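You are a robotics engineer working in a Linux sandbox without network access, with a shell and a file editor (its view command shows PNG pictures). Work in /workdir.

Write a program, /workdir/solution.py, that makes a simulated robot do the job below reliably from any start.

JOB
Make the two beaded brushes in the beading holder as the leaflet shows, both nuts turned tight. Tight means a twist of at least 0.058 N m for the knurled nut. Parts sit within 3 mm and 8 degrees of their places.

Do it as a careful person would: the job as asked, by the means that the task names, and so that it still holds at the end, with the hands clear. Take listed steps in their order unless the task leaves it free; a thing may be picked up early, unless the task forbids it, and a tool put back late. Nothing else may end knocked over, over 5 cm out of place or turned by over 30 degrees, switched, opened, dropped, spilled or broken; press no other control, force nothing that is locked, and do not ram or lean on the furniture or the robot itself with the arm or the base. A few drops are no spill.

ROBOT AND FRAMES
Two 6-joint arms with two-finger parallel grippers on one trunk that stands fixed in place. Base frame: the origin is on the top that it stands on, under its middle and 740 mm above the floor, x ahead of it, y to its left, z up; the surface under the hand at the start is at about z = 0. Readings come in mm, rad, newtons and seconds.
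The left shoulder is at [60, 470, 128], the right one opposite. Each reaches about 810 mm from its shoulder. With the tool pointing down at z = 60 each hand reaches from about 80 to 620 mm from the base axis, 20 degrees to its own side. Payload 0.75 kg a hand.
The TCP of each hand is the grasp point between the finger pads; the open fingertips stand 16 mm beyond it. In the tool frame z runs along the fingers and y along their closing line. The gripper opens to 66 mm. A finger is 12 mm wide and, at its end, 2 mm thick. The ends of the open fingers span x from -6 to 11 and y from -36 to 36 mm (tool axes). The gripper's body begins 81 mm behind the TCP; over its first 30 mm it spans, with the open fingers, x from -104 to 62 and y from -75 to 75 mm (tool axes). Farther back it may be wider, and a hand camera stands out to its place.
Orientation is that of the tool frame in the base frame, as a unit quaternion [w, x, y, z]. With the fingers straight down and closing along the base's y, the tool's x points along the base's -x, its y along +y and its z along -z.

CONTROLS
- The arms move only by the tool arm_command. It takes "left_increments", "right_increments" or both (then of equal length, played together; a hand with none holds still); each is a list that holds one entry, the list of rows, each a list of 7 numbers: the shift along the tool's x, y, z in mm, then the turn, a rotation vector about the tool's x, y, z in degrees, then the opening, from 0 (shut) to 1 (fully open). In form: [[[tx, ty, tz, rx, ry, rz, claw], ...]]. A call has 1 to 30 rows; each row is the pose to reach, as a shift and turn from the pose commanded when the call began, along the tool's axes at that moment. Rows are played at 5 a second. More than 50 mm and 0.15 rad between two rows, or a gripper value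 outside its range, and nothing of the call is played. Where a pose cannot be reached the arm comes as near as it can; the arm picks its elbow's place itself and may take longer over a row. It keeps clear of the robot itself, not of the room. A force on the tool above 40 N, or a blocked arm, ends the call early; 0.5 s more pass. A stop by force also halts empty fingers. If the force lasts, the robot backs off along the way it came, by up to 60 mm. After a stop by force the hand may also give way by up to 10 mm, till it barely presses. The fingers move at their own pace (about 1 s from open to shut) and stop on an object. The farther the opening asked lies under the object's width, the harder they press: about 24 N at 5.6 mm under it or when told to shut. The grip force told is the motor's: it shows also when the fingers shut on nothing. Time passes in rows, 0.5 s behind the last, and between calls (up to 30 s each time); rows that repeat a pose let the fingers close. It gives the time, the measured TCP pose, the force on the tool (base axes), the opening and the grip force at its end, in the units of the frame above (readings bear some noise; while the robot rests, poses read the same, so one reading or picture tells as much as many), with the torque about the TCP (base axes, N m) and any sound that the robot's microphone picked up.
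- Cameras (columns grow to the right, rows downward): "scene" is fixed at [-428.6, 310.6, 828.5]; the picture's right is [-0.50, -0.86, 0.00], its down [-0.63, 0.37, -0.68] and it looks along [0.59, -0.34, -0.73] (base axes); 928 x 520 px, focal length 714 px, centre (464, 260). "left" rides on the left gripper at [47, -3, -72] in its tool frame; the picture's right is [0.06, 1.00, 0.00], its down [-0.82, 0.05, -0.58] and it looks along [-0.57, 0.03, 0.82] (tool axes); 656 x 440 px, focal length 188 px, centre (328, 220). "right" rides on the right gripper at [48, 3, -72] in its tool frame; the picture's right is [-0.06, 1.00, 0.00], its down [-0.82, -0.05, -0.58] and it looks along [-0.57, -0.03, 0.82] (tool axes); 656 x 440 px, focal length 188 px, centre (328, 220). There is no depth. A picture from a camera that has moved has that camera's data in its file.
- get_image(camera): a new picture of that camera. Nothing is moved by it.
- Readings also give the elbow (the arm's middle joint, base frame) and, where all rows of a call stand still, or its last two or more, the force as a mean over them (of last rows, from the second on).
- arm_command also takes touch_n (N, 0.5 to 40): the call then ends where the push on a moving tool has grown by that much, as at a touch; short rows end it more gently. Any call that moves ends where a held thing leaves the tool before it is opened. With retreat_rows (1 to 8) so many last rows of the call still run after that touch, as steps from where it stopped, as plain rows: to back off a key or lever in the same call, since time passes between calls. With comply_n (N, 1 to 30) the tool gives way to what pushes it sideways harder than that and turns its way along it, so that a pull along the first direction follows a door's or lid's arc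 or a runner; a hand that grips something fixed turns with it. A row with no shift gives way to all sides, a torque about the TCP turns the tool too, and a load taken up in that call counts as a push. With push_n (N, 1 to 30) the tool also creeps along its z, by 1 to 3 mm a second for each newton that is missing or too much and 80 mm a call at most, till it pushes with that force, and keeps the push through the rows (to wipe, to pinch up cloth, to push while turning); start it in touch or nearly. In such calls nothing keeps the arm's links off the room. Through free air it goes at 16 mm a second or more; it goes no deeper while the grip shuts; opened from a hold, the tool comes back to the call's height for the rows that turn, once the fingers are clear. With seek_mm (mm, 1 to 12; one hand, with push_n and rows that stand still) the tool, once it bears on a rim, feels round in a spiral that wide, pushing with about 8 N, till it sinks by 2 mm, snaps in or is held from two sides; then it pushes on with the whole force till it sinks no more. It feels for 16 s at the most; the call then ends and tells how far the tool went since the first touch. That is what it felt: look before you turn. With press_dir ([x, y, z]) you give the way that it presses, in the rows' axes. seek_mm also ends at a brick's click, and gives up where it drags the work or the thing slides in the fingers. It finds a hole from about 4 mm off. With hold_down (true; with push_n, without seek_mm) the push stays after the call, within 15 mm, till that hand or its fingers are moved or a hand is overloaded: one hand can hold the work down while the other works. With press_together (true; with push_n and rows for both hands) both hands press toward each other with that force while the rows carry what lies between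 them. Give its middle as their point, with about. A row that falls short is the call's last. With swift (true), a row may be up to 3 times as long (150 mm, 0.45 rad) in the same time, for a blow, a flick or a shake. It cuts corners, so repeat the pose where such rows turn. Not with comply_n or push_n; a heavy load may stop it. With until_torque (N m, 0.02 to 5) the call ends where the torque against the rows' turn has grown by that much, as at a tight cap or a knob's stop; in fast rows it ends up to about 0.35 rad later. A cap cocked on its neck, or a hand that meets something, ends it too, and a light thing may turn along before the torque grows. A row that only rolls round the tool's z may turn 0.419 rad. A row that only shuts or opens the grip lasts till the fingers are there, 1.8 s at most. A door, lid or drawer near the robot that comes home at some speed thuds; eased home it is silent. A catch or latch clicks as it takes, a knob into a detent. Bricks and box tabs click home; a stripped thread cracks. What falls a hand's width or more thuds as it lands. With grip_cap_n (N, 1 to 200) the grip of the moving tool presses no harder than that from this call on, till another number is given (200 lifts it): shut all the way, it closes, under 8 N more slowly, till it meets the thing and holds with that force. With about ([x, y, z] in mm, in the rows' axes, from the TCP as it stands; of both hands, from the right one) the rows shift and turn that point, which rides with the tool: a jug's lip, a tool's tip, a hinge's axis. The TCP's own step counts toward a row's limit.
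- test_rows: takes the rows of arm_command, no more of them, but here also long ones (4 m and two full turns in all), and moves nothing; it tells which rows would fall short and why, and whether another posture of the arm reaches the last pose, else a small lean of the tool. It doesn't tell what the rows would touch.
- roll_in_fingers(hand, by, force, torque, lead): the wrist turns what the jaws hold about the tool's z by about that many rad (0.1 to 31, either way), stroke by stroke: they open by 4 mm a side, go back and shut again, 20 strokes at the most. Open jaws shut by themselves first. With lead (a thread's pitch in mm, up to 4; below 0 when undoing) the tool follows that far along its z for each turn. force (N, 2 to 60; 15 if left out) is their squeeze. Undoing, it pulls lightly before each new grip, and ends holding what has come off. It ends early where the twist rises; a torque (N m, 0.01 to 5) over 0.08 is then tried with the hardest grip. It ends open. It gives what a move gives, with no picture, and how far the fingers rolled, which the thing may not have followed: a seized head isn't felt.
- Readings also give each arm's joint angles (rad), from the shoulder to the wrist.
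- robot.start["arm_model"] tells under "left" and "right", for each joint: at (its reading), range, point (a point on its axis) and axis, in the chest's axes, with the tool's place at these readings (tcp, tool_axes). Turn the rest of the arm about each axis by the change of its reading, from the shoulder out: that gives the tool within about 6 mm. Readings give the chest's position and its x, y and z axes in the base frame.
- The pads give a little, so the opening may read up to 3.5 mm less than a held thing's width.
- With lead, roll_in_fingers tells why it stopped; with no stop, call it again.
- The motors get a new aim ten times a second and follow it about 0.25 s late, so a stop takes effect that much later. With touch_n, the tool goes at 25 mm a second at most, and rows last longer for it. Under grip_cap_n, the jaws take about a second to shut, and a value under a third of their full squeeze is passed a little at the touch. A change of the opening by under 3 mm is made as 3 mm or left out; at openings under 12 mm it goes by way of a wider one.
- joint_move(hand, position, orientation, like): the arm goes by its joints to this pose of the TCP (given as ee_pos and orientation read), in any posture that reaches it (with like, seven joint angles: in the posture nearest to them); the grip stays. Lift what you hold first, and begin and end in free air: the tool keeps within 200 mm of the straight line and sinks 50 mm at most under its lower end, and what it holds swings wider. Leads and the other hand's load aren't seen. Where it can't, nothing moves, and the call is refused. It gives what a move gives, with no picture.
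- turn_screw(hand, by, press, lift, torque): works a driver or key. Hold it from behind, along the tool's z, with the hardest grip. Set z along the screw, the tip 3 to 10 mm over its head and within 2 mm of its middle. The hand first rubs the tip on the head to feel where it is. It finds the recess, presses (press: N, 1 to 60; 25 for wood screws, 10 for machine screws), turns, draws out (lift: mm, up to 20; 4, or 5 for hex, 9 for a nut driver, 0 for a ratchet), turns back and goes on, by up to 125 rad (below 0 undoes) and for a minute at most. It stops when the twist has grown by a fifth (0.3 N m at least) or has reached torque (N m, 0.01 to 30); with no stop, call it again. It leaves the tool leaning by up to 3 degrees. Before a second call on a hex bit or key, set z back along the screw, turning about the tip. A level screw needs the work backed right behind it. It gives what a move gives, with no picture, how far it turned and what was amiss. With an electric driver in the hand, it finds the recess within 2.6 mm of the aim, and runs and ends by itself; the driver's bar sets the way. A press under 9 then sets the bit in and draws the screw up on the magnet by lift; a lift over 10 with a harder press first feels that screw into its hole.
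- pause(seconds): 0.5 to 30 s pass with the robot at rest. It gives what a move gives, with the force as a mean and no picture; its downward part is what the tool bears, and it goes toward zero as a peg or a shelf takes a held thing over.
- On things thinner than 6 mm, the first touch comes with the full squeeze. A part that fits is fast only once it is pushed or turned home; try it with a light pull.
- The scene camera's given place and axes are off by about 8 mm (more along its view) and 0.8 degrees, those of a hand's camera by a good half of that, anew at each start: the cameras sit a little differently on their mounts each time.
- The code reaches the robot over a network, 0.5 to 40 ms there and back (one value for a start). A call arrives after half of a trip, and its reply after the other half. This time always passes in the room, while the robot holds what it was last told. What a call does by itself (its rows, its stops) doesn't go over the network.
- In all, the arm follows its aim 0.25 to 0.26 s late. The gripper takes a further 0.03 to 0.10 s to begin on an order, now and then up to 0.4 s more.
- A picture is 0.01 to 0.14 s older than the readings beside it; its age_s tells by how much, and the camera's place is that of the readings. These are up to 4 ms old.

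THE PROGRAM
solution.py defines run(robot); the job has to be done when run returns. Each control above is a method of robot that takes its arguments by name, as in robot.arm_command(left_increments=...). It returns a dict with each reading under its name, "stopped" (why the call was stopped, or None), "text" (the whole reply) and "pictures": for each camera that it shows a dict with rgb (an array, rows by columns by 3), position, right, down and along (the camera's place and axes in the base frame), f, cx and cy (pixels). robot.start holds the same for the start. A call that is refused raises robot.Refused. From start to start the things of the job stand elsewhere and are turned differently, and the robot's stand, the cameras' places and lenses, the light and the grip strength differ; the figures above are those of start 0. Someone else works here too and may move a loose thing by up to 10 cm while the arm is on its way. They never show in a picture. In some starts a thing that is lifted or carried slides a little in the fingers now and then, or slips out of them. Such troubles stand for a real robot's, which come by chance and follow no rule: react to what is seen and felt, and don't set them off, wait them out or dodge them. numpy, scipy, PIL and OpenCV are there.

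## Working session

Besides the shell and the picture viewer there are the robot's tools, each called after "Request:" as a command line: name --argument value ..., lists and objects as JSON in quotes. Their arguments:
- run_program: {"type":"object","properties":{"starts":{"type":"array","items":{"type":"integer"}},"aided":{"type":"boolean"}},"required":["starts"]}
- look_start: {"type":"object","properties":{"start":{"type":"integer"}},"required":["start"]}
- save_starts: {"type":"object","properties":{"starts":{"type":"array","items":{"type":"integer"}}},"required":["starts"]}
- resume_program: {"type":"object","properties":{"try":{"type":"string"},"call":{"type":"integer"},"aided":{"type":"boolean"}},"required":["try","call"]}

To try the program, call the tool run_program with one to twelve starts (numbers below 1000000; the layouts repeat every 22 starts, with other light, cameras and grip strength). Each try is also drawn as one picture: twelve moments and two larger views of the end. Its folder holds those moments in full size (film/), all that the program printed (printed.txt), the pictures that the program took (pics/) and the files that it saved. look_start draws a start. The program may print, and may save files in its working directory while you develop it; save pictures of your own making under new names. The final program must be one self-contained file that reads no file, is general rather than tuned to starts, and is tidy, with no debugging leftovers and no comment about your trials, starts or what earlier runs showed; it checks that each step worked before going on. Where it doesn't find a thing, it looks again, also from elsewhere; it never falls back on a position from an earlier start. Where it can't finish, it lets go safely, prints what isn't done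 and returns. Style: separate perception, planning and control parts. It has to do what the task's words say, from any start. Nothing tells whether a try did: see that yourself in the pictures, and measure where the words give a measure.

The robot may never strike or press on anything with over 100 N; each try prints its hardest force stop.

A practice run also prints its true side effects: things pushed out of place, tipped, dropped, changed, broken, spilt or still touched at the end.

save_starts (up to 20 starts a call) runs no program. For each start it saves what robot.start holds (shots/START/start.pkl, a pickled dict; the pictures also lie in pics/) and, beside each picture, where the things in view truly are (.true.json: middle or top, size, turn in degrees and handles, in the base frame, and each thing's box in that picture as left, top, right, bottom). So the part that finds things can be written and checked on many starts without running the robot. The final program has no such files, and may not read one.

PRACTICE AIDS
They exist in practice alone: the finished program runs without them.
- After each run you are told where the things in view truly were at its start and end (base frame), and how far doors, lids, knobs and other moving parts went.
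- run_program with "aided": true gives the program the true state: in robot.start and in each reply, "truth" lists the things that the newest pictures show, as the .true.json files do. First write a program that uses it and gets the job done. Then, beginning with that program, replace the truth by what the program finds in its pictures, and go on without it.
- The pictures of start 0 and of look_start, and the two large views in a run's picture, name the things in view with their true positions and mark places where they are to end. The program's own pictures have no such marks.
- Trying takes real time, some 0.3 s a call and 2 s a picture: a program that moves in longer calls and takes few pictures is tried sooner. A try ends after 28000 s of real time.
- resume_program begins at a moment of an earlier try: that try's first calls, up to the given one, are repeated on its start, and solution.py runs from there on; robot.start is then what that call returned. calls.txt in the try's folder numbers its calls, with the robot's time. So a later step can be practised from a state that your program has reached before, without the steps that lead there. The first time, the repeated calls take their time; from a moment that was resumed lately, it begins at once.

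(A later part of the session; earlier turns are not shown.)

View /workdir/v/a.png

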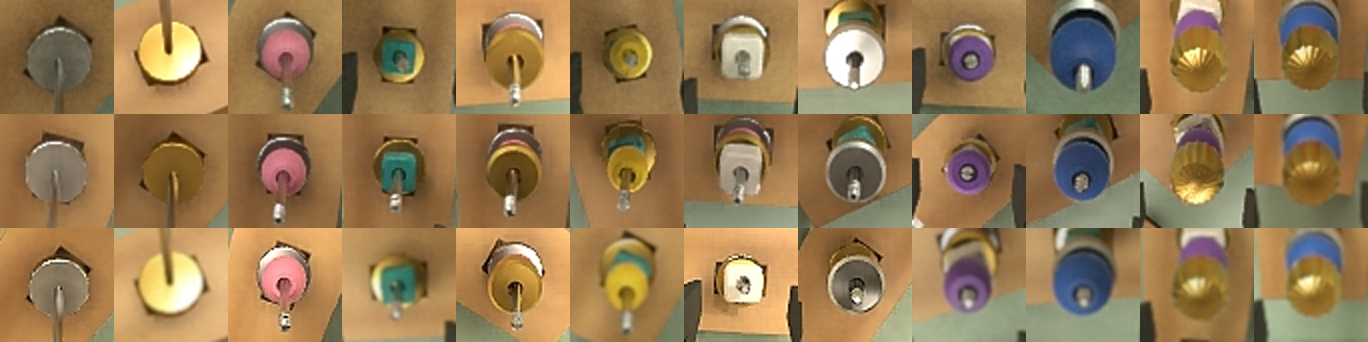

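```bash
cd /workdir; wc -l src/*.py; cat src/00_head.py src/10_facts.py
```

```text
   170 src/00_head.py
   142 src/10_facts.py
   102 src/20_kinematics.py
   146 src/30_vision.py
   216 src/32_station.py
   278 src/34_parts.py
   151 src/36_stock.py
    78 src/38_layout.py
   178 src/40_paths.py
   153 src/42_grasps.py
   172 src/44_planner.py
   204 src/50_control.py
   100 src/60_bench.py
   103 src/62_finder.py
   164 src/64_handling.py
    75 src/66_nut.py
    93 src/68_job.py
  2525 total
"""Makes the two beaded brushes in the beading holder.

Parts of this file:
  GEOMETRY    poses and simple solids
  FACTS       sizes of the things, and the leaflet's recipe
  KINEMATICS  the arm's model and its calibration
  PERCEPTION  finding the station, the leaflet, the parts and what a hand holds
  PLANNING    clearance, paths and grasps
  CONTROL     moving the arms
  JOB         the steps of the leaflet, each one checked

Lengths are in mm and angles in rad. A pose is a 4 x 4 matrix; most functions take stacks of them.
"""
import itertools
from copy import copy
from dataclasses import dataclass, field, replace
from functools import cached_property

import cv2
import numpy as np
from scipy import ndimage
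from scipy.sparse.csgraph import dijkstra
from scipy.spatial.transform import Rotation


class Trouble(Exception):
    """A step has not worked."""


class Missing(Trouble):
    """A part can't be found."""


# ======================================================================================================
# GEOMETRY
# ======================================================================================================

X, Y, Z = 0, 1, 2
DEG = np.pi / 180
UP = np.array([0.0, 0.0, 1.0])


def shift(x=0.0, y=0.0, z=0.0):
    """The pose that is only shifted."""
    offset = np.stack(np.broadcast_arrays(x, y, z), axis=-1)
    pose = np.tile(np.eye(4), offset.shape[:-1] + (1, 1))
    pose[..., :3, 3] = offset
    return pose


def turn(axis, angle):
    """The pose that is only turned about the x, y or z axis."""
    pose = shift(np.zeros(np.shape(angle)))
    i, j = (axis + 1) % 3, (axis + 2) % 3
    pose[..., i, i] = pose[..., j, j] = np.cos(angle)
    pose[..., j, i] = np.sin(angle)
    pose[..., i, j] = -np.sin(angle)
    return pose


def on_table(x, y, yaw, z=0.0):
    return shift(x, y, z) @ turn(Z, yaw)


def nudge(step):
    """The pose given by six numbers: a shift and a rotation vector."""
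    step = np.asarray(step, float)
    pose = shift(step[..., 0], step[..., 1], step[..., 2])
    turns = Rotation.from_rotvec(step[..., 3:].reshape(-1, 3)).as_matrix()
    pose[..., :3, :3] = turns.reshape(step.shape[:-1] + (3, 3))
    return pose


def gap(first, second):
    """The six numbers that nudge the first pose into the second."""
    between = inverse(first) @ second
    turns = Rotation.from_matrix(between[..., :3, :3].reshape(-1, 3, 3)).as_rotvec()
    return np.concatenate([place(between), turns.reshape(between.shape[:-2] + (3,))], axis=-1)


def inverse(pose):
    result = np.array(pose)
    result[..., :3, :3] = np.swapaxes(pose[..., :3, :3], -1, -2)
    result[..., :3, 3] = -np.einsum("...ij,...j->...i", result[..., :3, :3], place(pose))
    return result


def place(pose):
    return pose[..., :3, 3]


def axis_of(pose, axis):
    return pose[..., :3, axis]


def carry(pose, points):
    """Points that are given in the frame of a pose, in the frame that the pose is given in."""
    return np.asarray(points, float) @ np.swapaxes(pose[..., :3, :3], -1, -2) + place(pose)[..., None, :]


def length(vectors):
    return np.linalg.norm(vectors, axis=-1)


def unit(vectors):
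    return vectors / np.maximum(length(vectors), 1e-9)[..., None]


def wrap(angle, period=2 * np.pi):
    return (angle + period / 2) % period - period / 2


def heading(vectors):
    return np.arctan2(vectors[..., 1], vectors[..., 0])


def slant(vectors):
    """The angle between unit vectors and the vertical."""
    return np.arccos(np.clip(vectors[..., 2], -1, 1))


def pointing(position, direction):
    """A pose whose z axis has this direction and whose y axis is level."""
    return on_table(*position[:2], heading(direction), position[2]) @ turn(Y, slant(unit(direction)))


def grid(*axes):
    """All combinations of the given values, one in each row."""
    return np.stack(np.meshgrid(*map(np.atleast_1d, axes), indexing="ij"), axis=-1).reshape(-1, len(axes)) * 1.0


def slopes(function, values, step=1e-4):
    """The value of a function that takes stacks of vectors, and its Jacobian."""
    results = function(values + np.vstack([np.zeros(len(values)), step * np.eye(len(values))]))
    return results[0], np.moveaxis(results[1:] - results[0], 0, -1) / step


@dataclass
class Solid:
    """A box, or a cylinder about its z axis, given by its middle and its half sizes."""
    name: str
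    pose: np.ndarray
    half: tuple
    round: bool = False

    def moved(self, pose):
        return replace(self, pose=pose @ self.pose)


def block(name, x, y, size, bottom=0.0):
    return Solid(name, shift(x, y, bottom + size[2] / 2), tuple(np.divide(size, 2)))


def cylinder(name, start, end, radius):
    start, end = np.array(start, float), np.array(end, float)
    return Solid(name, pointing((start + end) / 2, end - start), (radius, radius, length(end - start) / 2), True)


def distances(solids, points):
    """How far the points lie outside each solid; the solids run along the last axis."""
    inward = inverse(np.array([solid.pose for solid in solids])).astype(np.float32)
    half = np.array([solid.half for solid in solids], np.float32)
    is_round = np.array([solid.round for solid in solids])
    flat = np.asarray(points, np.float32).reshape(-1, 3)
    x, y, z = (np.abs(flat @ inward[:, k, :3].T + inward[:, k, 3]) for k in (X, Y, Z))
    x[:, is_round], y[:, is_round] = np.sqrt(x[:, is_round] ** 2 + y[:, is_round] ** 2), 0
    x, y, z = x - half[:, X], y - half[:, Y], z - half[:, Z]
    outside = np.sqrt(np.maximum(x, 0) ** 2 + np.maximum(y, 0) ** 2 + np.maximum(z, 0) ** 2)
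    inside = np.minimum(np.maximum(np.maximum(x, y), z), 0)
    return (outside + inside).reshape(np.shape(points)[:-1] + (len(solids),))
# ======================================================================================================
# FACTS
# ======================================================================================================

# The station: the holder, the pin board and the brush rest. Its frame lies on the table under the
# holder's middle; seen from the holder's label, x points away and y to the left.
HOLDER_TOP = 67.6
HOLDER = block("holder", 0, 0, (59.8, 169.7, HOLDER_TOP))
BOARD = block("board", 0, 275, (109.6, 269.2, 8))
REST = block("rest", 12.3, -235, (144.8, 149.7, 5.2))
WOODWORK = (HOLDER, BOARD, REST)
SOCKET_SIZE = (16.8, 27.8)
SOCKET_Y = {"left": 42.0, "right": -42.0}
FITTINGS = (
    [block("bracket", 0, y, (22, 20, 6)) for y in (-95, 95)]
    + [cylinder("pin", (x, 275 + y, 8), (x, 275 + y, 17), 1.5) for x, y in grid((-29, 29), np.arange(-108, 109, 54))]
    + [block("notch", 53, y, (10, 18, 28)) for y in (-197, -273)]
)

# The leaflet stands like an easel. Its frame lies under its middle, and its face looks toward -x.
LEAFLET_WIDTH, LEAFLET_DEPTH, LEAFLET_HEIGHT, LEAFLET_LEAN = 420.0, 193.0, 265.0, 26 * DEG
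LEAFLET_SLOPE = LEAFLET_HEIGHT / np.cos(LEAFLET_LEAN)
LEAFLET_FOOT = shift(-LEAFLET_DEPTH / 2) @ turn(Y, LEAFLET_LEAN)
LEAFLET = (
    Solid("leaflet", LEAFLET_FOOT @ shift(10, 0, LEAFLET_SLOPE / 2), (10, LEAFLET_WIDTH / 2, LEAFLET_SLOPE / 2)),
    block("leaflet", 62, 0, (70, LEAFLET_WIDTH, LEAFLET_HEIGHT)),
    block("leaflet", 20, 0, (130, LEAFLET_WIDTH, 100)),
)

# The robot's own post, in the base frame, and the foot of an arm, about its shoulder.
POST = (
    cylinder("post", (0, 0, 0), (0, 0, 36), 51),
    cylinder("post", (3, 0, 0), (3, 0, 100), 38),
    cylinder("post", (10, 0, 90), (-160, 0, 570), 21),
)
ARM_FOOT = (
    cylinder("foot", (0, 0, 0), (0, 0, 25), 110),
    cylinder("foot", (0, 0, 0), (0, 0, 85), 98),
    cylinder("foot", (0, 0, 0), (0, 0, 155), 62),
    block("foot", -130, 0, (130, 96, 55)),
)

FULL_OPENING = 66.0
FINGERTIP = np.array([4.0, 0.0, 16.0])


def rings(*profile, squash=1.0):
    """Corners of a turned body about z, from pairs of radius and z; squash narrows it along x."""
    angles = np.linspace(0, 2 * np.pi, 28, endpoint=False)
    return np.vstack([np.c_[r * squash * np.cos(angles), r * np.sin(angles), np.full(len(angles), z)] for r, z in profile])


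@dataclass(frozen=True, eq=False)
class Shape:
    """A thing made of convex pieces, with its bore or rod along z. Width is what the fingers span;
    mouths are the ends of z at which a bore opens."""
    width: float
    height: float
    pieces: tuple
    mouths: tuple = (-1, 1)

    @cached_property
    def corners(self):
        return np.vstack(self.pieces)

    def reach_down(self, pose):
        """How far it reaches below its frame's origin."""
        return -(pose[..., 2, :3] @ self.corners.T).min(axis=-1)

    def resting(self, turns, x, y, floor):
        """Poses, turned like these, in which it touches a level floor."""
        return shift(x, y, floor + self.reach_down(turns)) @ turns


ROUND = Shape(21, 18, (rings(*[(np.sqrt(10.4 ** 2 - z ** 2), z) for z in np.linspace(-9, 9, 11)]),))
DISC = Shape(24, 10, (rings((10.6, -5), (11.8, -3.4), (11.8, 3.4), (10.6, 5)),))
BARREL = Shape(17, 20, (rings(*[(8.5 - 0.022 * z ** 2, z) for z in np.linspace(-10, 10, 7)]),))
CUBE = Shape(16, 16, (np.vstack([grid(*[(-h, h) for h in half]) for half in np.eye(3) + 6.9]),))
NUT = Shape(17, 17, (rings((7.2, -8.5), (8.5, -5), (8.5, 4), (6.5, 8.5)),), mouths=(-1,))
BORE_RADIUS, BORE_MOUTH_DEPTH = 2.7, 1.0

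# A brush's frame has the rod along z and the head wide along y; in a socket it is level with the holder's top.
COLLAR_TOP, ROD_TIP, HEAD_LENGTH = 4.4, 76.0, 59.0
BRISTLES = rings((12.8, -26.5), (13.3, -42), (11.5, -52), (7.5, -57), (3, -HEAD_LENGTH), squash=0.58)
FERRULE = rings((13.2, -26.5), (13.2, 1.4), squash=0.6)
COLLAR = rings((13.5, 1.4), (13.5, COLLAR_TOP))
ROD = rings((2, COLLAR_TOP), (2, ROD_TIP))
BRUSH = Shape(4, ROD_TIP + HEAD_LENGTH, (BRISTLES, FERRULE, COLLAR, ROD), mouths=())
BRISTLES_MIDDLE = -41.0
BRUSH_LYING = turn(Y, 83 * DEG)
CRADLES = shift(-1.5, np.array([-197, -273]), 26) @ turn(Y, np.pi / 2) @ turn(Z, 4 * DEG)
SOCKET_PLAY = 11 * DEG

TIGHT_TWIST = 0.058
WRIST_STIFFNESS = 1.2

# Tints as ranges of hue (degrees) and of strength, measured from the table's colour; see chroma().
TINTS = {
    "wood": ((-47, -19), (0.24, 0.57)), "pale": ((-8, 75), (0.09, 0.3)), "golden": ((-88, -49), (0.33, 2)),
    "pink": ((11, 34), (0.33, 0.9)), "purple": ((45, 75), (0.38, 2)), "blue": ((95, 130), (0.35, 2)),
    "teal": ((155, 195), (0.3, 2)), "green": ((-145, -110), (0.3, 2)), "red": ((-12, 9), (0.7, 2)),
    "brown": ((-19, 2), (0.27, 0.5)),
}


@dataclass(frozen=True, eq=False)
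class Kind:
    """A sort of loose thing, with a tint for each piece of its shape."""
    name: str
    shape: Shape
    tints: tuple

    @property
    def tint(self):
        return self.tints[0]


KINDS = {name: Kind(name, shape, tuple(tints.split())) for name, shape, tints in (
    ("pink round bead", ROUND, "pink"), ("blue round bead", ROUND, "blue"), ("red round bead", ROUND, "red"),
    ("gold disc bead", DISC, "golden"), ("silver disc bead", DISC, "pale"),
    ("white cube bead", CUBE, "pale"), ("teal cube bead", CUBE, "teal"), ("green cube bead", CUBE, "green"),
    ("purple barrel bead", BARREL, "purple"), ("yellow barrel bead", BARREL, "golden"),
    ("knurled nut", NUT, "golden"),
    ("pink blush brush", BRUSH, "pink pale pale pale"), ("brown contour brush", BRUSH, "brown golden golden pale"))}

# The leaflet's steps: what goes into or onto each socket, from the bottom up. Cubes end square with the holder.
RECIPE = {side: [KINDS[name] for name in names] for side, names in {
    "left": ("pink blush brush", "pink round bead", "gold disc bead", "white cube bead", "purple barrel bead", "knurled nut"),
    "right": ("brown contour brush", "teal cube bead", "yellow barrel bead", "silver disc bead", "blue round bead", "knurled nut"),
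}.items()}
STEPS = [(side, level) for level in range(len(RECIPE["left"])) for side in RECIPE]


def stack_height(side, level):
    """How high the parts below a level reach over the holder's top."""
    return COLLAR_TOP + sum(kind.shape.height for kind in RECIPE[side][1:level])


def seat(side, level):
    """Where a part belongs, in the station's frame."""
    height = stack_height(side, level) + RECIPE[side][level].shape.height / 2 if level else 0.0
    return shift(0, SOCKET_Y[side], HOLDER_TOP + height)
```

```bash
cd /workdir; cat src/50_control.py src/60_bench.py
```

```text
# ======================================================================================================
# CONTROL
# ======================================================================================================

class Interrupted(Trouble):
    """A move has ended before its goal."""


def reading_pose(reading, hand):
    pose = shift(*reading[f"{hand}_ee_pos"])
    pose[:3, :3] = Rotation.from_quat(np.roll(reading[f"{hand}_orientation"], -1)).as_matrix()
    return pose


def timed(chain, postures, speed):
    """Rows along a dense path, at a share of the top speed, with a soft start and a soft end."""
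    steps = gap(*(chain.tool(part) for part in (postures[:-1], postures[1:])))
    progress = np.r_[0, np.cumsum(np.maximum(length(steps[:, :3]) / 40, length(steps[:, 3:]) / 0.12) / speed + 1e-9)]
    count = int(np.ceil(progress[-1] + min(1.6, progress[-1])))
    pace = np.minimum(1, 0.35 * np.minimum(np.arange(count), np.arange(count)[::-1]) + 0.3)
    while progress[-1] > pace.sum():
        pace = np.insert(pace, len(pace) // 2, pace.max())
    marks = np.cumsum(pace) / pace.sum() * progress[-1]
    return np.stack([np.interp(marks, progress, column) for column in postures.T], axis=-1)


class Arm:
    """Moves one arm by its true joint angles. Each joint rests short of its aim, by its sag and by its
    friction against the way it last went; the aim leads by that much, and what is left is learnt."""
    SAG = np.array([0.0, 3.6e-3, 3.0e-3, 0.0, 0.0, 0.0])
    FRICTION = np.array([3.5e-3, 10e-3, 9e-3, 6e-3, 6e-3, 6e-3])
    LOADED_FRICTION = np.array([0.0, 1.3e-3, 1.0e-3, 0.0, 0.0, 0.0])
    STILL = 0.9e-3
    FRICTION_FORCE = 9.0

    def __init__(self, robot, name):
        self.robot, self.name = robot, name
        start = robot.start
        self.nominal = Chain(start["arm_model"][name], start["chest position"][Z])
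        given_seat = inverse(reading_pose(start, name)) @ picture_pose(start["pictures"][name])
        self.calibration = Calibration(self.nominal, given_seat)
        self.chain = self.calibration.chain
        self.table_colour = None
        self.learnt = np.zeros((3, 6))
        self.way = np.zeros(6, int)
        self.take_reading(start)
        self.opening, self.load = self.width, NO_LOAD
        self.aim, self.aim_is_known = self.read, False

    def take_reading(self, reply):
        """The joint angles are refined by the TCP's place, which is told more finely."""
        self.reply = {key: value for key, value in reply.items() if key != "pictures"}
        joints = np.array(reply[f"{self.name}_joint angles"])[JOINTS]
        position, jacobian = slopes(lambda q: place(self.nominal.tool(q)), joints)
        self.read = joints + np.linalg.pinv(jacobian) @ (reply[f"{self.name}_ee_pos"] - position)
        self.width = reply[f"{self.name}_grip_width"]

    @property
    def joints(self):
        return self.read + self.calibration.error(self.read)

    @property
    def tool(self):
        return self.chain.tool(self.joints)

    def call(self, control, **arguments):
        reply = getattr(self.robot, control)(**arguments)
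        self.take_reading(reply)
        return reply

    def look(self):
        picture = self.robot.get_image(camera=self.name)["pictures"][self.name]
        view = View.of(picture, self.calibration.camera(self.read), self.table_colour)
        self.table_colour = view.table
        return view

    def lead(self, joints, way):
        weight = self.chain.weight(joints)
        friction = self.FRICTION + self.LOADED_FRICTION * np.abs(weight)
        return -self.SAG * weight + way * friction + self.learnt[way, np.arange(6)]

    def lose_aim(self):
        self.aim, self.aim_is_known = self.read, False
        self.way = np.zeros(6, int)

    def restore_aim(self):
        """In free air: commands a pose outright, so that increments count from a known one again."""
        if not self.aim_is_known:
            self.aim = self.read + self.lead(self.read, self.way)
            pose = self.nominal.tool(self.aim)
            self.call("joint_move", hand=self.name, position=place(pose).tolist(),
                      orientation=np.roll(Rotation.from_matrix(pose[:3, :3]).as_quat(), 1).tolist(),
                      like=np.insert(self.aim, 2, 0.0).tolist())
            self.aim_is_known = True

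    def increments(self, aims, base):
        steps = gap(self.chain.tool(base), self.chain.tool(aims))
        for before, step in zip(steps, steps[1:]):
            other_way = step[3:] - 2 * np.pi * unit(step[3:])
            step[3:] = min((step[3:], other_way), key=lambda spin: length(spin - before[3:]))
        claw = np.full(len(steps), np.clip(self.opening / FULL_OPENING, 0, 1))
        return {f"{self.name}_increments": [np.c_[steps[:, :3], steps[:, 3:] / DEG, claw].tolist()]}

    def send(self, aims, **options):
        """Plays rows of aims, each call of them within half a turn of its start."""
        aims = self.within_row_limits(aims)
        for part in np.array_split(aims, (len(aims) - 1) // 24 + 1):
            self.play(part, **options)

    def play(self, aims, **options):
        reply = self.call("arm_command", **self.increments(aims, self.aim), **options)
        self.aim = aims[-1]
        if reply["stopped"] or "out of reach" in reply["text"]:
            self.lose_aim()
            raise Interrupted(reply["stopped"] or "out of reach")

    def within_row_limits(self, aims):
        rows = [self.aim]
        for aim in aims:
            step = gap(*self.chain.tool(np.array([rows[-1], aim])))
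            count = int(max(length(step[:3]) / 47, length(step[3:]) / 0.14)) + 1
            rows.extend(np.linspace(rows[-1], aim, count + 1)[1:])
        return np.array(rows[1:])

    def follow(self, postures, learn=True, **options):
        """Plays one row for each posture. Leave learn off where the tool may touch something."""
        wanted = self.calibration.as_read(postures)
        ways, anchor, way = [], self.read.copy(), np.zeros(6, int)
        for row in wanted:
            moves = np.abs(row - anchor) > self.STILL
            way = np.where(moves, np.sign(row - anchor), way).astype(int)
            anchor = np.where(moves, row, anchor)
            ways.append(way)
        self.send(wanted + self.lead(wanted, np.array(ways)), **options)
        self.way = way
        if learn and self.aim_is_known and not self.bears:
            self.learnt[way, np.arange(6)] += np.clip(wanted[-1] - self.read, -0.012, 0.012) * np.abs(way) * (0.8 if len(postures) < 3 else 0.3)
            self.learnt[0] = self.learnt[1:].mean(axis=0)

    def travel(self, path, speed=1.0):
        self.restore_aim()
        legs = [timed(self.chain, between(a, b, 4.0), speed) for a, b in zip(path, path[1:])]
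        self.follow(np.vstack(legs))

    def glide(self, goal, speed=0.4, learn=True, **options):
        """Takes the tool straight to a pose."""
        postures = straight(self.chain, self.tool, goal)
        if np.isnan(postures).any() or np.abs(np.diff(postures, axis=0)).max() > 0.5:
            raise Interrupted("out of reach")
        self.follow(timed(self.chain, postures, speed), learn, **options)

    def miss(self, goal):
        """How far the fingertips are from where a pose puts them, in base axes."""
        return (carry(goal, [FINGERTIP]) - carry(self.tool, [FINGERTIP]))[0]

    @property
    def bears(self):
        """Whether something under the tool pushes harder than the joints' friction could feign."""
        return self.reply[f"{self.name}_wrist_force"][Z] > self.FRICTION_FORCE

    def ease_off(self):
        """Takes the push off a tool that bears on something."""
        self.follow(self.chain.solve(shift(z=0.8) @ self.tool)[None], learn=False)

    def settle(self, goal, across=0.6, upright=1.5, tries=5):
        """Corrects the tool until it is at a pose or bears on something; tells whether it got there."""
        for attempt in range(tries + 1):
            miss = self.miss(goal)
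            if self.bears and miss[Z] < -0.3:
                self.ease_off()
                return False
            if length(miss[:2]) <= across and abs(miss[Z]) <= upright:
                return True
            if attempt < tries:
                self.follow(self.chain.solve(goal)[None])
        return False

    def grip(self, opening, **options):
        """Sets the opening and waits for the fingers; gives the width that they come to."""
        self.opening = opening
        self.send(self.aim[None], **options)
        return self.width

    @property
    def wrist(self):
        """The last joint's angle, counted clockwise as seen along the fingers."""
        return self.chain.mirror * self.read[5]

    def roll(self, angle, per_row=0.4, **options):
        """Turns the last joint alone, clockwise as seen along the fingers."""
        spin = np.zeros(6)
        spin[5] = self.chain.mirror * angle
        aims = np.linspace(self.aim, self.aim + spin, int(abs(angle) / per_row) + 2)[1:]
        self.way = np.where(spin == 0, self.way, np.sign(spin)).astype(int)
        self.play(aims, **options)

    def twist(self):
        """The torque that the tool meets against a clockwise turn, with the wrist's friction in it."""
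        return -np.dot(self.reply[f"{self.name}_moment"], axis_of(self.tool, Z))

    def refuses(self, postures):
        """Whether the robot itself would fall short on a way through these postures."""
        aims = self.calibration.as_read(postures)
        return "fall short" in str(self.robot.test_rows(**self.increments(aims, self.aim)))
# ======================================================================================================
# JOB: getting about and getting to know the table
# ======================================================================================================

# Along the station toward the arm, the TCP's height, the yaw from the arm's own heading, and the tilt.
CALIBRATION_VIEWS = [(along, height, yaw * DEG, tilt * DEG) for along, height, yaw, tilt in (
    (230, 210, 0, -10), (230, 150, 70, -15), (150, 160, 140, -10), (60, 170, 70, 5), (30, 180, 0, -5),
    (170, 130, 0, 25), (130, 150, -70, 10), (120, 170, -130, -10), (150, 150, 0, -30), (260, 80, 0, 0))]
VIEW_SHIFTS = np.array(sorted(grid((0, -30, 30, -60, 60), (0, -40, 40), (0, 30, 60, 100)), key=length))


class Bench:
    """The two arms and the layout. One arm moves at a time, while the other is parked."""

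    def __init__(self, robot):
        self.robot = robot
        self.arms = {name: Arm(robot, name) for name in ("left", "right")}
        self.layout = self.planner = None

    def other(self, arm):
        return next(each for each in self.arms.values() if each is not arm)

    def space(self, arm):
        other = self.other(arm)
        solids = self.layout.solids() + arm_solids(other.chain, other.joints)
        return Space(arm.chain, solids, max(arm.opening, arm.width), arm.load)

    def drive(self, arm, posture):
        for margin, speed in ((22.0, 1.0), (13.0, 0.6)) if np.isfinite(posture).all() else ():
            path = plan_path(self.space(arm), arm.joints, posture, margin)
            if path is not None:
                arm.travel(path, speed * (0.8 if len(arm.load) else 1.0))
                return
        raise Interrupted(f"the {arm.name} arm finds no way")

    def is_parked(self, arm):
        return length((arm.joints - parking(arm.chain)) * JOINT_LEVERS) < 60

    def park(self, arm):
        if not self.is_parked(arm):
            self.drive(arm, parking(arm.chain))

    def go(self, arm, posture):
        self.park(self.other(arm))
        self.drive(arm, posture)

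    def rise(self, arm):
        """Draws the hand straight up until it has room, or as far as that helps."""
        lifts = shift(z=np.arange(0, 101, 10.0)) @ arm.tool
        room = self.space(arm).clearance(arm.chain.solve(lifts))
        arm.glide(lifts[np.argmax(np.minimum(room, 35))], 0.3, learn=False)

    def find_furniture(self):
        """Sets up the layout from the scene camera; tells whether the picture bore it out well."""
        picture = self.robot.get_image(camera="scene")["pictures"]["scene"]
        scene = View.of(picture, picture_pose(picture))
        station, station_support = find_station([scene])
        leaflet, _ = find_leaflet(scene, station)
        self.layout = Layout(station, leaflet, [arm.chain.shoulder for arm in self.arms.values()])
        self.planner = Planner(self.layout, {name: arm.chain for name, arm in self.arms.items()})
        return station_support > 0.55

    def survey(self):
        """Finds the station and calibrates the arms on it; gives the pictures taken meanwhile."""
        if not self.find_furniture():
            for arm in self.arms.values():
                self.park(arm)
            if not self.find_furniture():
                raise Trouble("the holder can't be found")
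        surveyor = Surveyor(self.layout.station, {name: arm.calibration for name, arm in self.arms.items()})
        shots = [(arm, *shot) for arm in self.arms.values() for shot in self.calibrate(arm, surveyor)]
        for arm, joints_read, view in shots:
            view.pose = arm.calibration.camera(joints_read)
        return [view for _, _, view in shots]

    def calibrate(self, arm, surveyor):
        """Looks at the station from several postures and yields the joints' readings with the pictures."""
        side = np.sign(carry(inverse(self.layout.station), [arm.chain.shoulder])[0, Y])
        self.park(self.other(arm))
        for extra_height in (0, 40):
            for along, height, yaw, tilt in CALIBRATION_VIEWS:
                middle = carry(self.layout.station, [(0, side * along, height + extra_height)])[0]
                yaw = heading(middle - arm.chain.shoulder) + np.sign(arm.chain.shoulder[Y]) * yaw
                postures = arm.chain.solve(tool_down(middle + VIEW_SHIFTS, yaw, tilt))
                roomy = self.space(arm).clearance(postures) > 40
                if not roomy.any():
                    continue
                try:
                    self.drive(arm, postures[np.argmax(roomy)])
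                except Interrupted:
                    continue
                view = arm.look()
                fix = fix_camera(view, *surveyor.expect(arm.name, arm.read), True)
                if fix:
                    surveyor.add(arm.name, arm.read, fix)
                    self.layout.station = surveyor.station()
                yield arm.read, view
            if surveyor.count(arm.name) >= 7:
                return
        raise Trouble(f"the {arm.name} camera can't make out the holder")
```

```bash
cd /workdir; cat src/62_finder.py src/64_handling.py
```

```text
# ======================================================================================================
# JOB: looking for things
# ======================================================================================================

class Finder:
    """Keeps the stock up to date with the hands' cameras."""
    CLOSE, WIDE = 140.0, 200.0

    def __init__(self, bench, views):
        self.bench, self.layout, self.stock = bench, bench.layout, bench.layout.stock
        self.coverage = Coverage(self.layout)
        self.focus = place(self.layout.station)
        self.take_in(views)

    def take_in(self, views):
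        screens = self.layout.screens()
        self.stock.update(views, self.layout.station, screens)
        for view in views:
            self.coverage.add(view, screens)

    def look_at(self, spot, distance, wanted_slant, earlier=()):
        """A picture of a spot from another side than the earlier views; None if no arm can take one."""
        options = []
        for name, arm in self.bench.arms.items():
            postures, costs = self.bench.planner.viewpoints(
                name, arm.opening, spot, distance, wanted_slant, [view.eye for view in earlier])
            costs = costs + length((postures - arm.joints) * JOINT_LEVERS) / 60 + length(spot - arm.chain.shoulder) / 12
            options += [(cost, arm, posture) for cost, posture in zip(costs, postures)]
        for _, arm, posture in sorted(options, key=lambda option: option[0])[:12:4]:
            try:
                self.bench.go(arm, posture)
            except Interrupted:
                continue
            return arm.look()
        return None

    def inspect(self, thing):
        """Looks closely at what lies where a thing was seen, and enters that in its place."""
        tint, spot, views, showing, match = thing.kind.tint, thing.mark, [], [], None
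        for wanted_slant in np.array((20, 35, 35)) * DEG:
            view = self.look_at(spot, self.CLOSE * (1.25 if thing.kind.shape is BRUSH else 1), wanted_slant, views)
            if view is None:
                break
            views.append(view)
            spot, is_shown = spot_of(view, tint, spot, self.layout.station, self.layout.screens())
            if is_shown:
                showing.append(view)
                match = identify(showing, tint, spot, self.layout.station)
            if is_certain(match, len(showing)) or (not showing and len(views) == 2):
                break
        self.stock.forget(thing)
        if match:
            self.stock.enter(Thing(match.kind, match.pose, match.score, self.CLOSE, inspected=True))
        else:
            self.stock.refuted.append((tint, spot))
        self.take_in(views)
        return self.stock.at(match.pose) if match else None

    def search(self, radius=np.inf):
        """Takes one look at the unseen part of the table round the focus; tells whether any was left."""
        spot = self.coverage.next_spot(self.focus, radius)
        if spot is not None:
            view = self.look_at(spot, self.WIDE, 15 * DEG)
            self.take_in([view] if view else [])
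            self.coverage.mark(spot, 25 if view else 60, True)
        return spot is not None

    def miss(self, spot):
        """Takes note that a thing has gone from a place, so that the search begins anew there."""
        self.focus = spot
        self.coverage.mark(spot, np.inf, False)
        self.stock.refuted.clear()

    def locate(self, kind):
        """A thing of this kind, just inspected."""
        for _ in range(2):
            for _ in range(70):
                candidates = self.stock.of_kind(kind) or self.stock.mistakable_for(kind)
                if candidates:
                    thing = self.inspect(candidates[0])
                    if thing and thing.kind is kind:
                        return thing
                    if thing is None and candidates[0].inspected:
                        self.miss(candidates[0].middle)
                elif not self.search():
                    break
            self.miss(self.focus)
            for thing in self.stock.things:
                thing.inspected = False
        raise Missing(f"no {kind.name} can be found")

    def mounted(self, side, level, view=None):
        """The match of the part that belongs at this seat, if it is there; a picture at hand is tried first."""
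        kind, pose, views = RECIPE[side][level], self.layout.seat(side, level), []
        for _ in range(3):
            view = view or self.look_at(place(pose) + (0, 0, kind.shape.height / 2 if level else COLLAR_TOP) + 6 * UP, 170, 30 * DEG, views)
            if view is None:
                break
            match = find_mounted(view, kind, pose)
            if match:
                return match
            views, view = views + [view], None
        return None
# ======================================================================================================
# JOB: handling one thing
# ======================================================================================================

class Lost(Trouble):
    """A thing isn't where it was, or has left the fingers."""


PROBE_OFFSETS = [(0, 0)] + [(radius * np.cos(angle), radius * np.sin(angle)) for radius, angles in (
    (2.5, (0, 180, 90, 270)), (5, (0, 180, 45, 225, 135, 315))) for angle in np.array(angles) * DEG]


class Handling:
    """Takes a thing with one arm and brings it to a target."""

    def __init__(self, bench, finder, thing, transfer):
        self.bench, self.finder, self.layout = bench, finder, bench.layout
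        self.thing, self.kind, self.shape = thing, thing.kind, thing.kind.shape
        self.arm, self.held, self.target = bench.arms[transfer.hand], transfer.held, transfer.target
        self.width = self.origin = None

    # ---- taking

    def take(self):
        arm, opening = self.arm, self.shape.width + FINGER_ROOM
        arm.opening = opening + 8
        self.bench.go(arm, arm.chain.solve(shift(z=HOVER) @ self.thing.pose @ inverse(self.held)))
        pose = self.confirm()
        take = pose @ inverse(self.held)
        space = self.bench.planner.space(arm.name, opening, self.thing)
        if np.isinf(take_costs(space, take[None], self.layout.floor(place(pose))))[0] or arm.refuses(arm.chain.solve(take[None])):
            raise Interrupted("the way down isn't free")
        arm.opening = opening
        arm.glide(shift(z=12) @ take)
        arm.settle(shift(z=12) @ take, 1.2, 3.0, tries=2)
        arm.glide(take, 0.2)
        if not arm.settle(take, 1.0, 1.0, tries=3) and length(arm.miss(take)) > 4:
            raise Interrupted("the fingers don't get down beside it")
        self.held, self.origin = as_gripped(self.held, inverse(arm.tool) @ pose), pose
        self.layout.stock.forget(self.thing)
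        self.width = arm.grip(0.0)
        if not max(self.shape.width - 8, 1) < self.width < self.shape.width + 8:
            raise Lost(f"the fingers have missed the {self.kind.name}")
        arm.load = load_balls(self.shape, self.held)
        arm.look()
        arm.glide(shift(z=HOVER) @ take)
        self.check()

    def confirm(self):
        """The thing's pose as the last look before the grasp shows it."""
        view, thing = self.arm.look(), self.thing
        match = find_again(view, thing.kind, thing.pose, self.layout.floor(thing.middle))
        if match is None:
            self.layout.stock.forget(thing)
        self.finder.take_in([view])
        if match is None:
            raise Lost(f"the {thing.kind.name} isn't where it was")
        thing.pose = match.pose
        return match.pose

    @property
    def is_holding(self):
        return self.width is not None and self.arm.opening == 0 and self.arm.width > 0.45 * self.width > 0.4

    def check(self):
        """Makes sure that the thing is still held, and follows it where it has slid."""
        if not self.is_holding:
            raise Lost(f"the {self.kind.name} has slipped out of the fingers")
        self.held = find_held(self.arm.look().seen_from(self.arm.tool), self.kind, self.held)
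        self.arm.load = load_balls(self.shape, self.held)

    # ---- bringing

    def best_put(self, wrist=None):
        """The tool's pose at the target for the thing as it is held, with the wrist near an angle."""
        arm = self.arm
        space = self.bench.planner.space(arm.name, self.shape.width + RELEASE_ROOM, self.target.side)
        puts, costs = self.target.puts(space, self.held)
        turns = np.abs(np.nan_to_num(arm.chain.mirror * arm.chain.solve(puts)[:, 5]) - (arm.wrist if wrist is None else wrist))
        if np.isinf(costs.min()):
            raise Trouble(f"the {self.kind.name} lies badly in the fingers")
        return puts[np.argmin(costs + turns * (1.5 if wrist is None else 40))]

    def bring(self, wrist=None):
        """Carries the thing to the top of the straight way down and gives the tool's pose at its end."""
        for _ in range(4):
            put, held = self.best_put(wrist), self.held
            self.bench.go(self.arm, self.arm.chain.solve(shift(z=self.target.descent) @ put))
            self.check()
            if length(gap(held, self.held)[3:]) < 5 * DEG:
                return put @ held @ inverse(self.held)
        raise Trouble(f"the {self.kind.name} keeps sliding in the fingers")

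    def let_go(self, put):
        """Opens the fingers and draws them straight up."""
        self.arm.grip(self.width + RELEASE_ROOM + (8 if self.shape is BRUSH else 1))
        self.arm.load = NO_LOAD
        self.arm.glide(shift(z=self.target.descent + 5) @ put, 0.5)

    def set_down(self):
        put = self.bring()
        self.arm.glide(shift(z=8) @ put)
        self.arm.glide(shift(z=0.3) @ put, 0.15, learn=False)
        if not self.is_holding:
            raise Lost(f"the {self.kind.name} has slipped out of the fingers")
        self.let_go(put)
        self.layout.stock.enter(Thing(self.kind, put @ self.held, 1.0, Finder.CLOSE, inspected=True))

    def feel_in(self, put, mouth, depth, least):
        """Lowers the thing by a depth past the height at which it meets the socket or the rod, at one
        place after another, till it sinks in by the least depth. Gives the put that is in line."""
        arm, forward = self.arm, turn(Z, heading(np.cross(axis_of(put, Y), UP)))
        for number, offset in enumerate(PROBE_OFFSETS):
            held = self.held
            if number:
                arm.glide(shift(z=mouth + 7) @ aim, 0.2, learn=False)
                self.check()
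                put = put @ held @ inverse(self.held)
            aim = shift(*place(forward @ shift(*offset))) @ put
            arm.glide(shift(z=mouth + 6) @ aim, 0.2)
            arm.settle(shift(z=mouth + 6) @ aim)
            arm.glide(shift(z=mouth - depth) @ aim, 0.1, learn=False)
            if not self.is_holding:
                raise Lost(f"the {self.kind.name} has slipped out of the fingers")
            if depth + arm.miss(shift(z=mouth - depth) @ aim)[Z] > least:
                return aim
        arm.glide(shift(z=self.target.descent) @ put, 0.3, learn=False)
        raise Trouble(f"the {self.kind.name} doesn't go in")

    def slide_home(self, put, speed=0.25):
        self.arm.glide(put, speed, learn=False)
        if self.arm.miss(put)[Z] < -7:
            self.arm.glide(shift(z=self.target.descent) @ put, 0.3, learn=False)
            raise Trouble(f"the {self.kind.name} sticks on its way down")
        self.let_go(put)

    def mount(self, side, level):
        """Puts a brush into its socket, slides a bead down its rod, or starts a nut on it."""
        if self.shape is BRUSH:
            self.slide_home(shift(z=-0.5) @ self.feel_in(self.bring(), HEAD_LENGTH, 22, 15))
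            return
        tip = ROD_TIP - stack_height(side, level)
        if self.shape is not NUT:
            self.slide_home(shift(z=0.5) @ self.feel_in(self.bring(), tip, 9, 5))
            return
        put = self.bring(wrist=-STROKE / 2)
        if slant(-axis_of(put, Z)) > 4 * DEG or length(place(self.held)[:2]) > 2.5:
            raise Trouble("the nut lies askew in the fingers")
        put = self.feel_in(put, tip, 7, 3.2)
        self.arm.roll(STROKE / 2 - self.arm.wrist, 0.25)
        self.let_go(shift(z=tip - 5) @ self.arm.chain.tool(np.r_[self.arm.chain.solve(put)[:5], self.arm.joints[5]]))

    # ---- after a trouble

    def back_off(self):
        """Raises the hand, and puts the thing down in a free place if it is still held."""
        arm = self.arm
        if not self.is_holding:
            arm.load = NO_LOAD
            arm.grip(max(arm.opening, self.shape.width + RELEASE_ROOM))
        self.bench.rise(arm)
        if self.is_holding:
            self.target = self.bench.planner.refuge(arm.name, self.kind, self.held, arm.tool, self.finder.coverage.shown)
            self.set_down()
```

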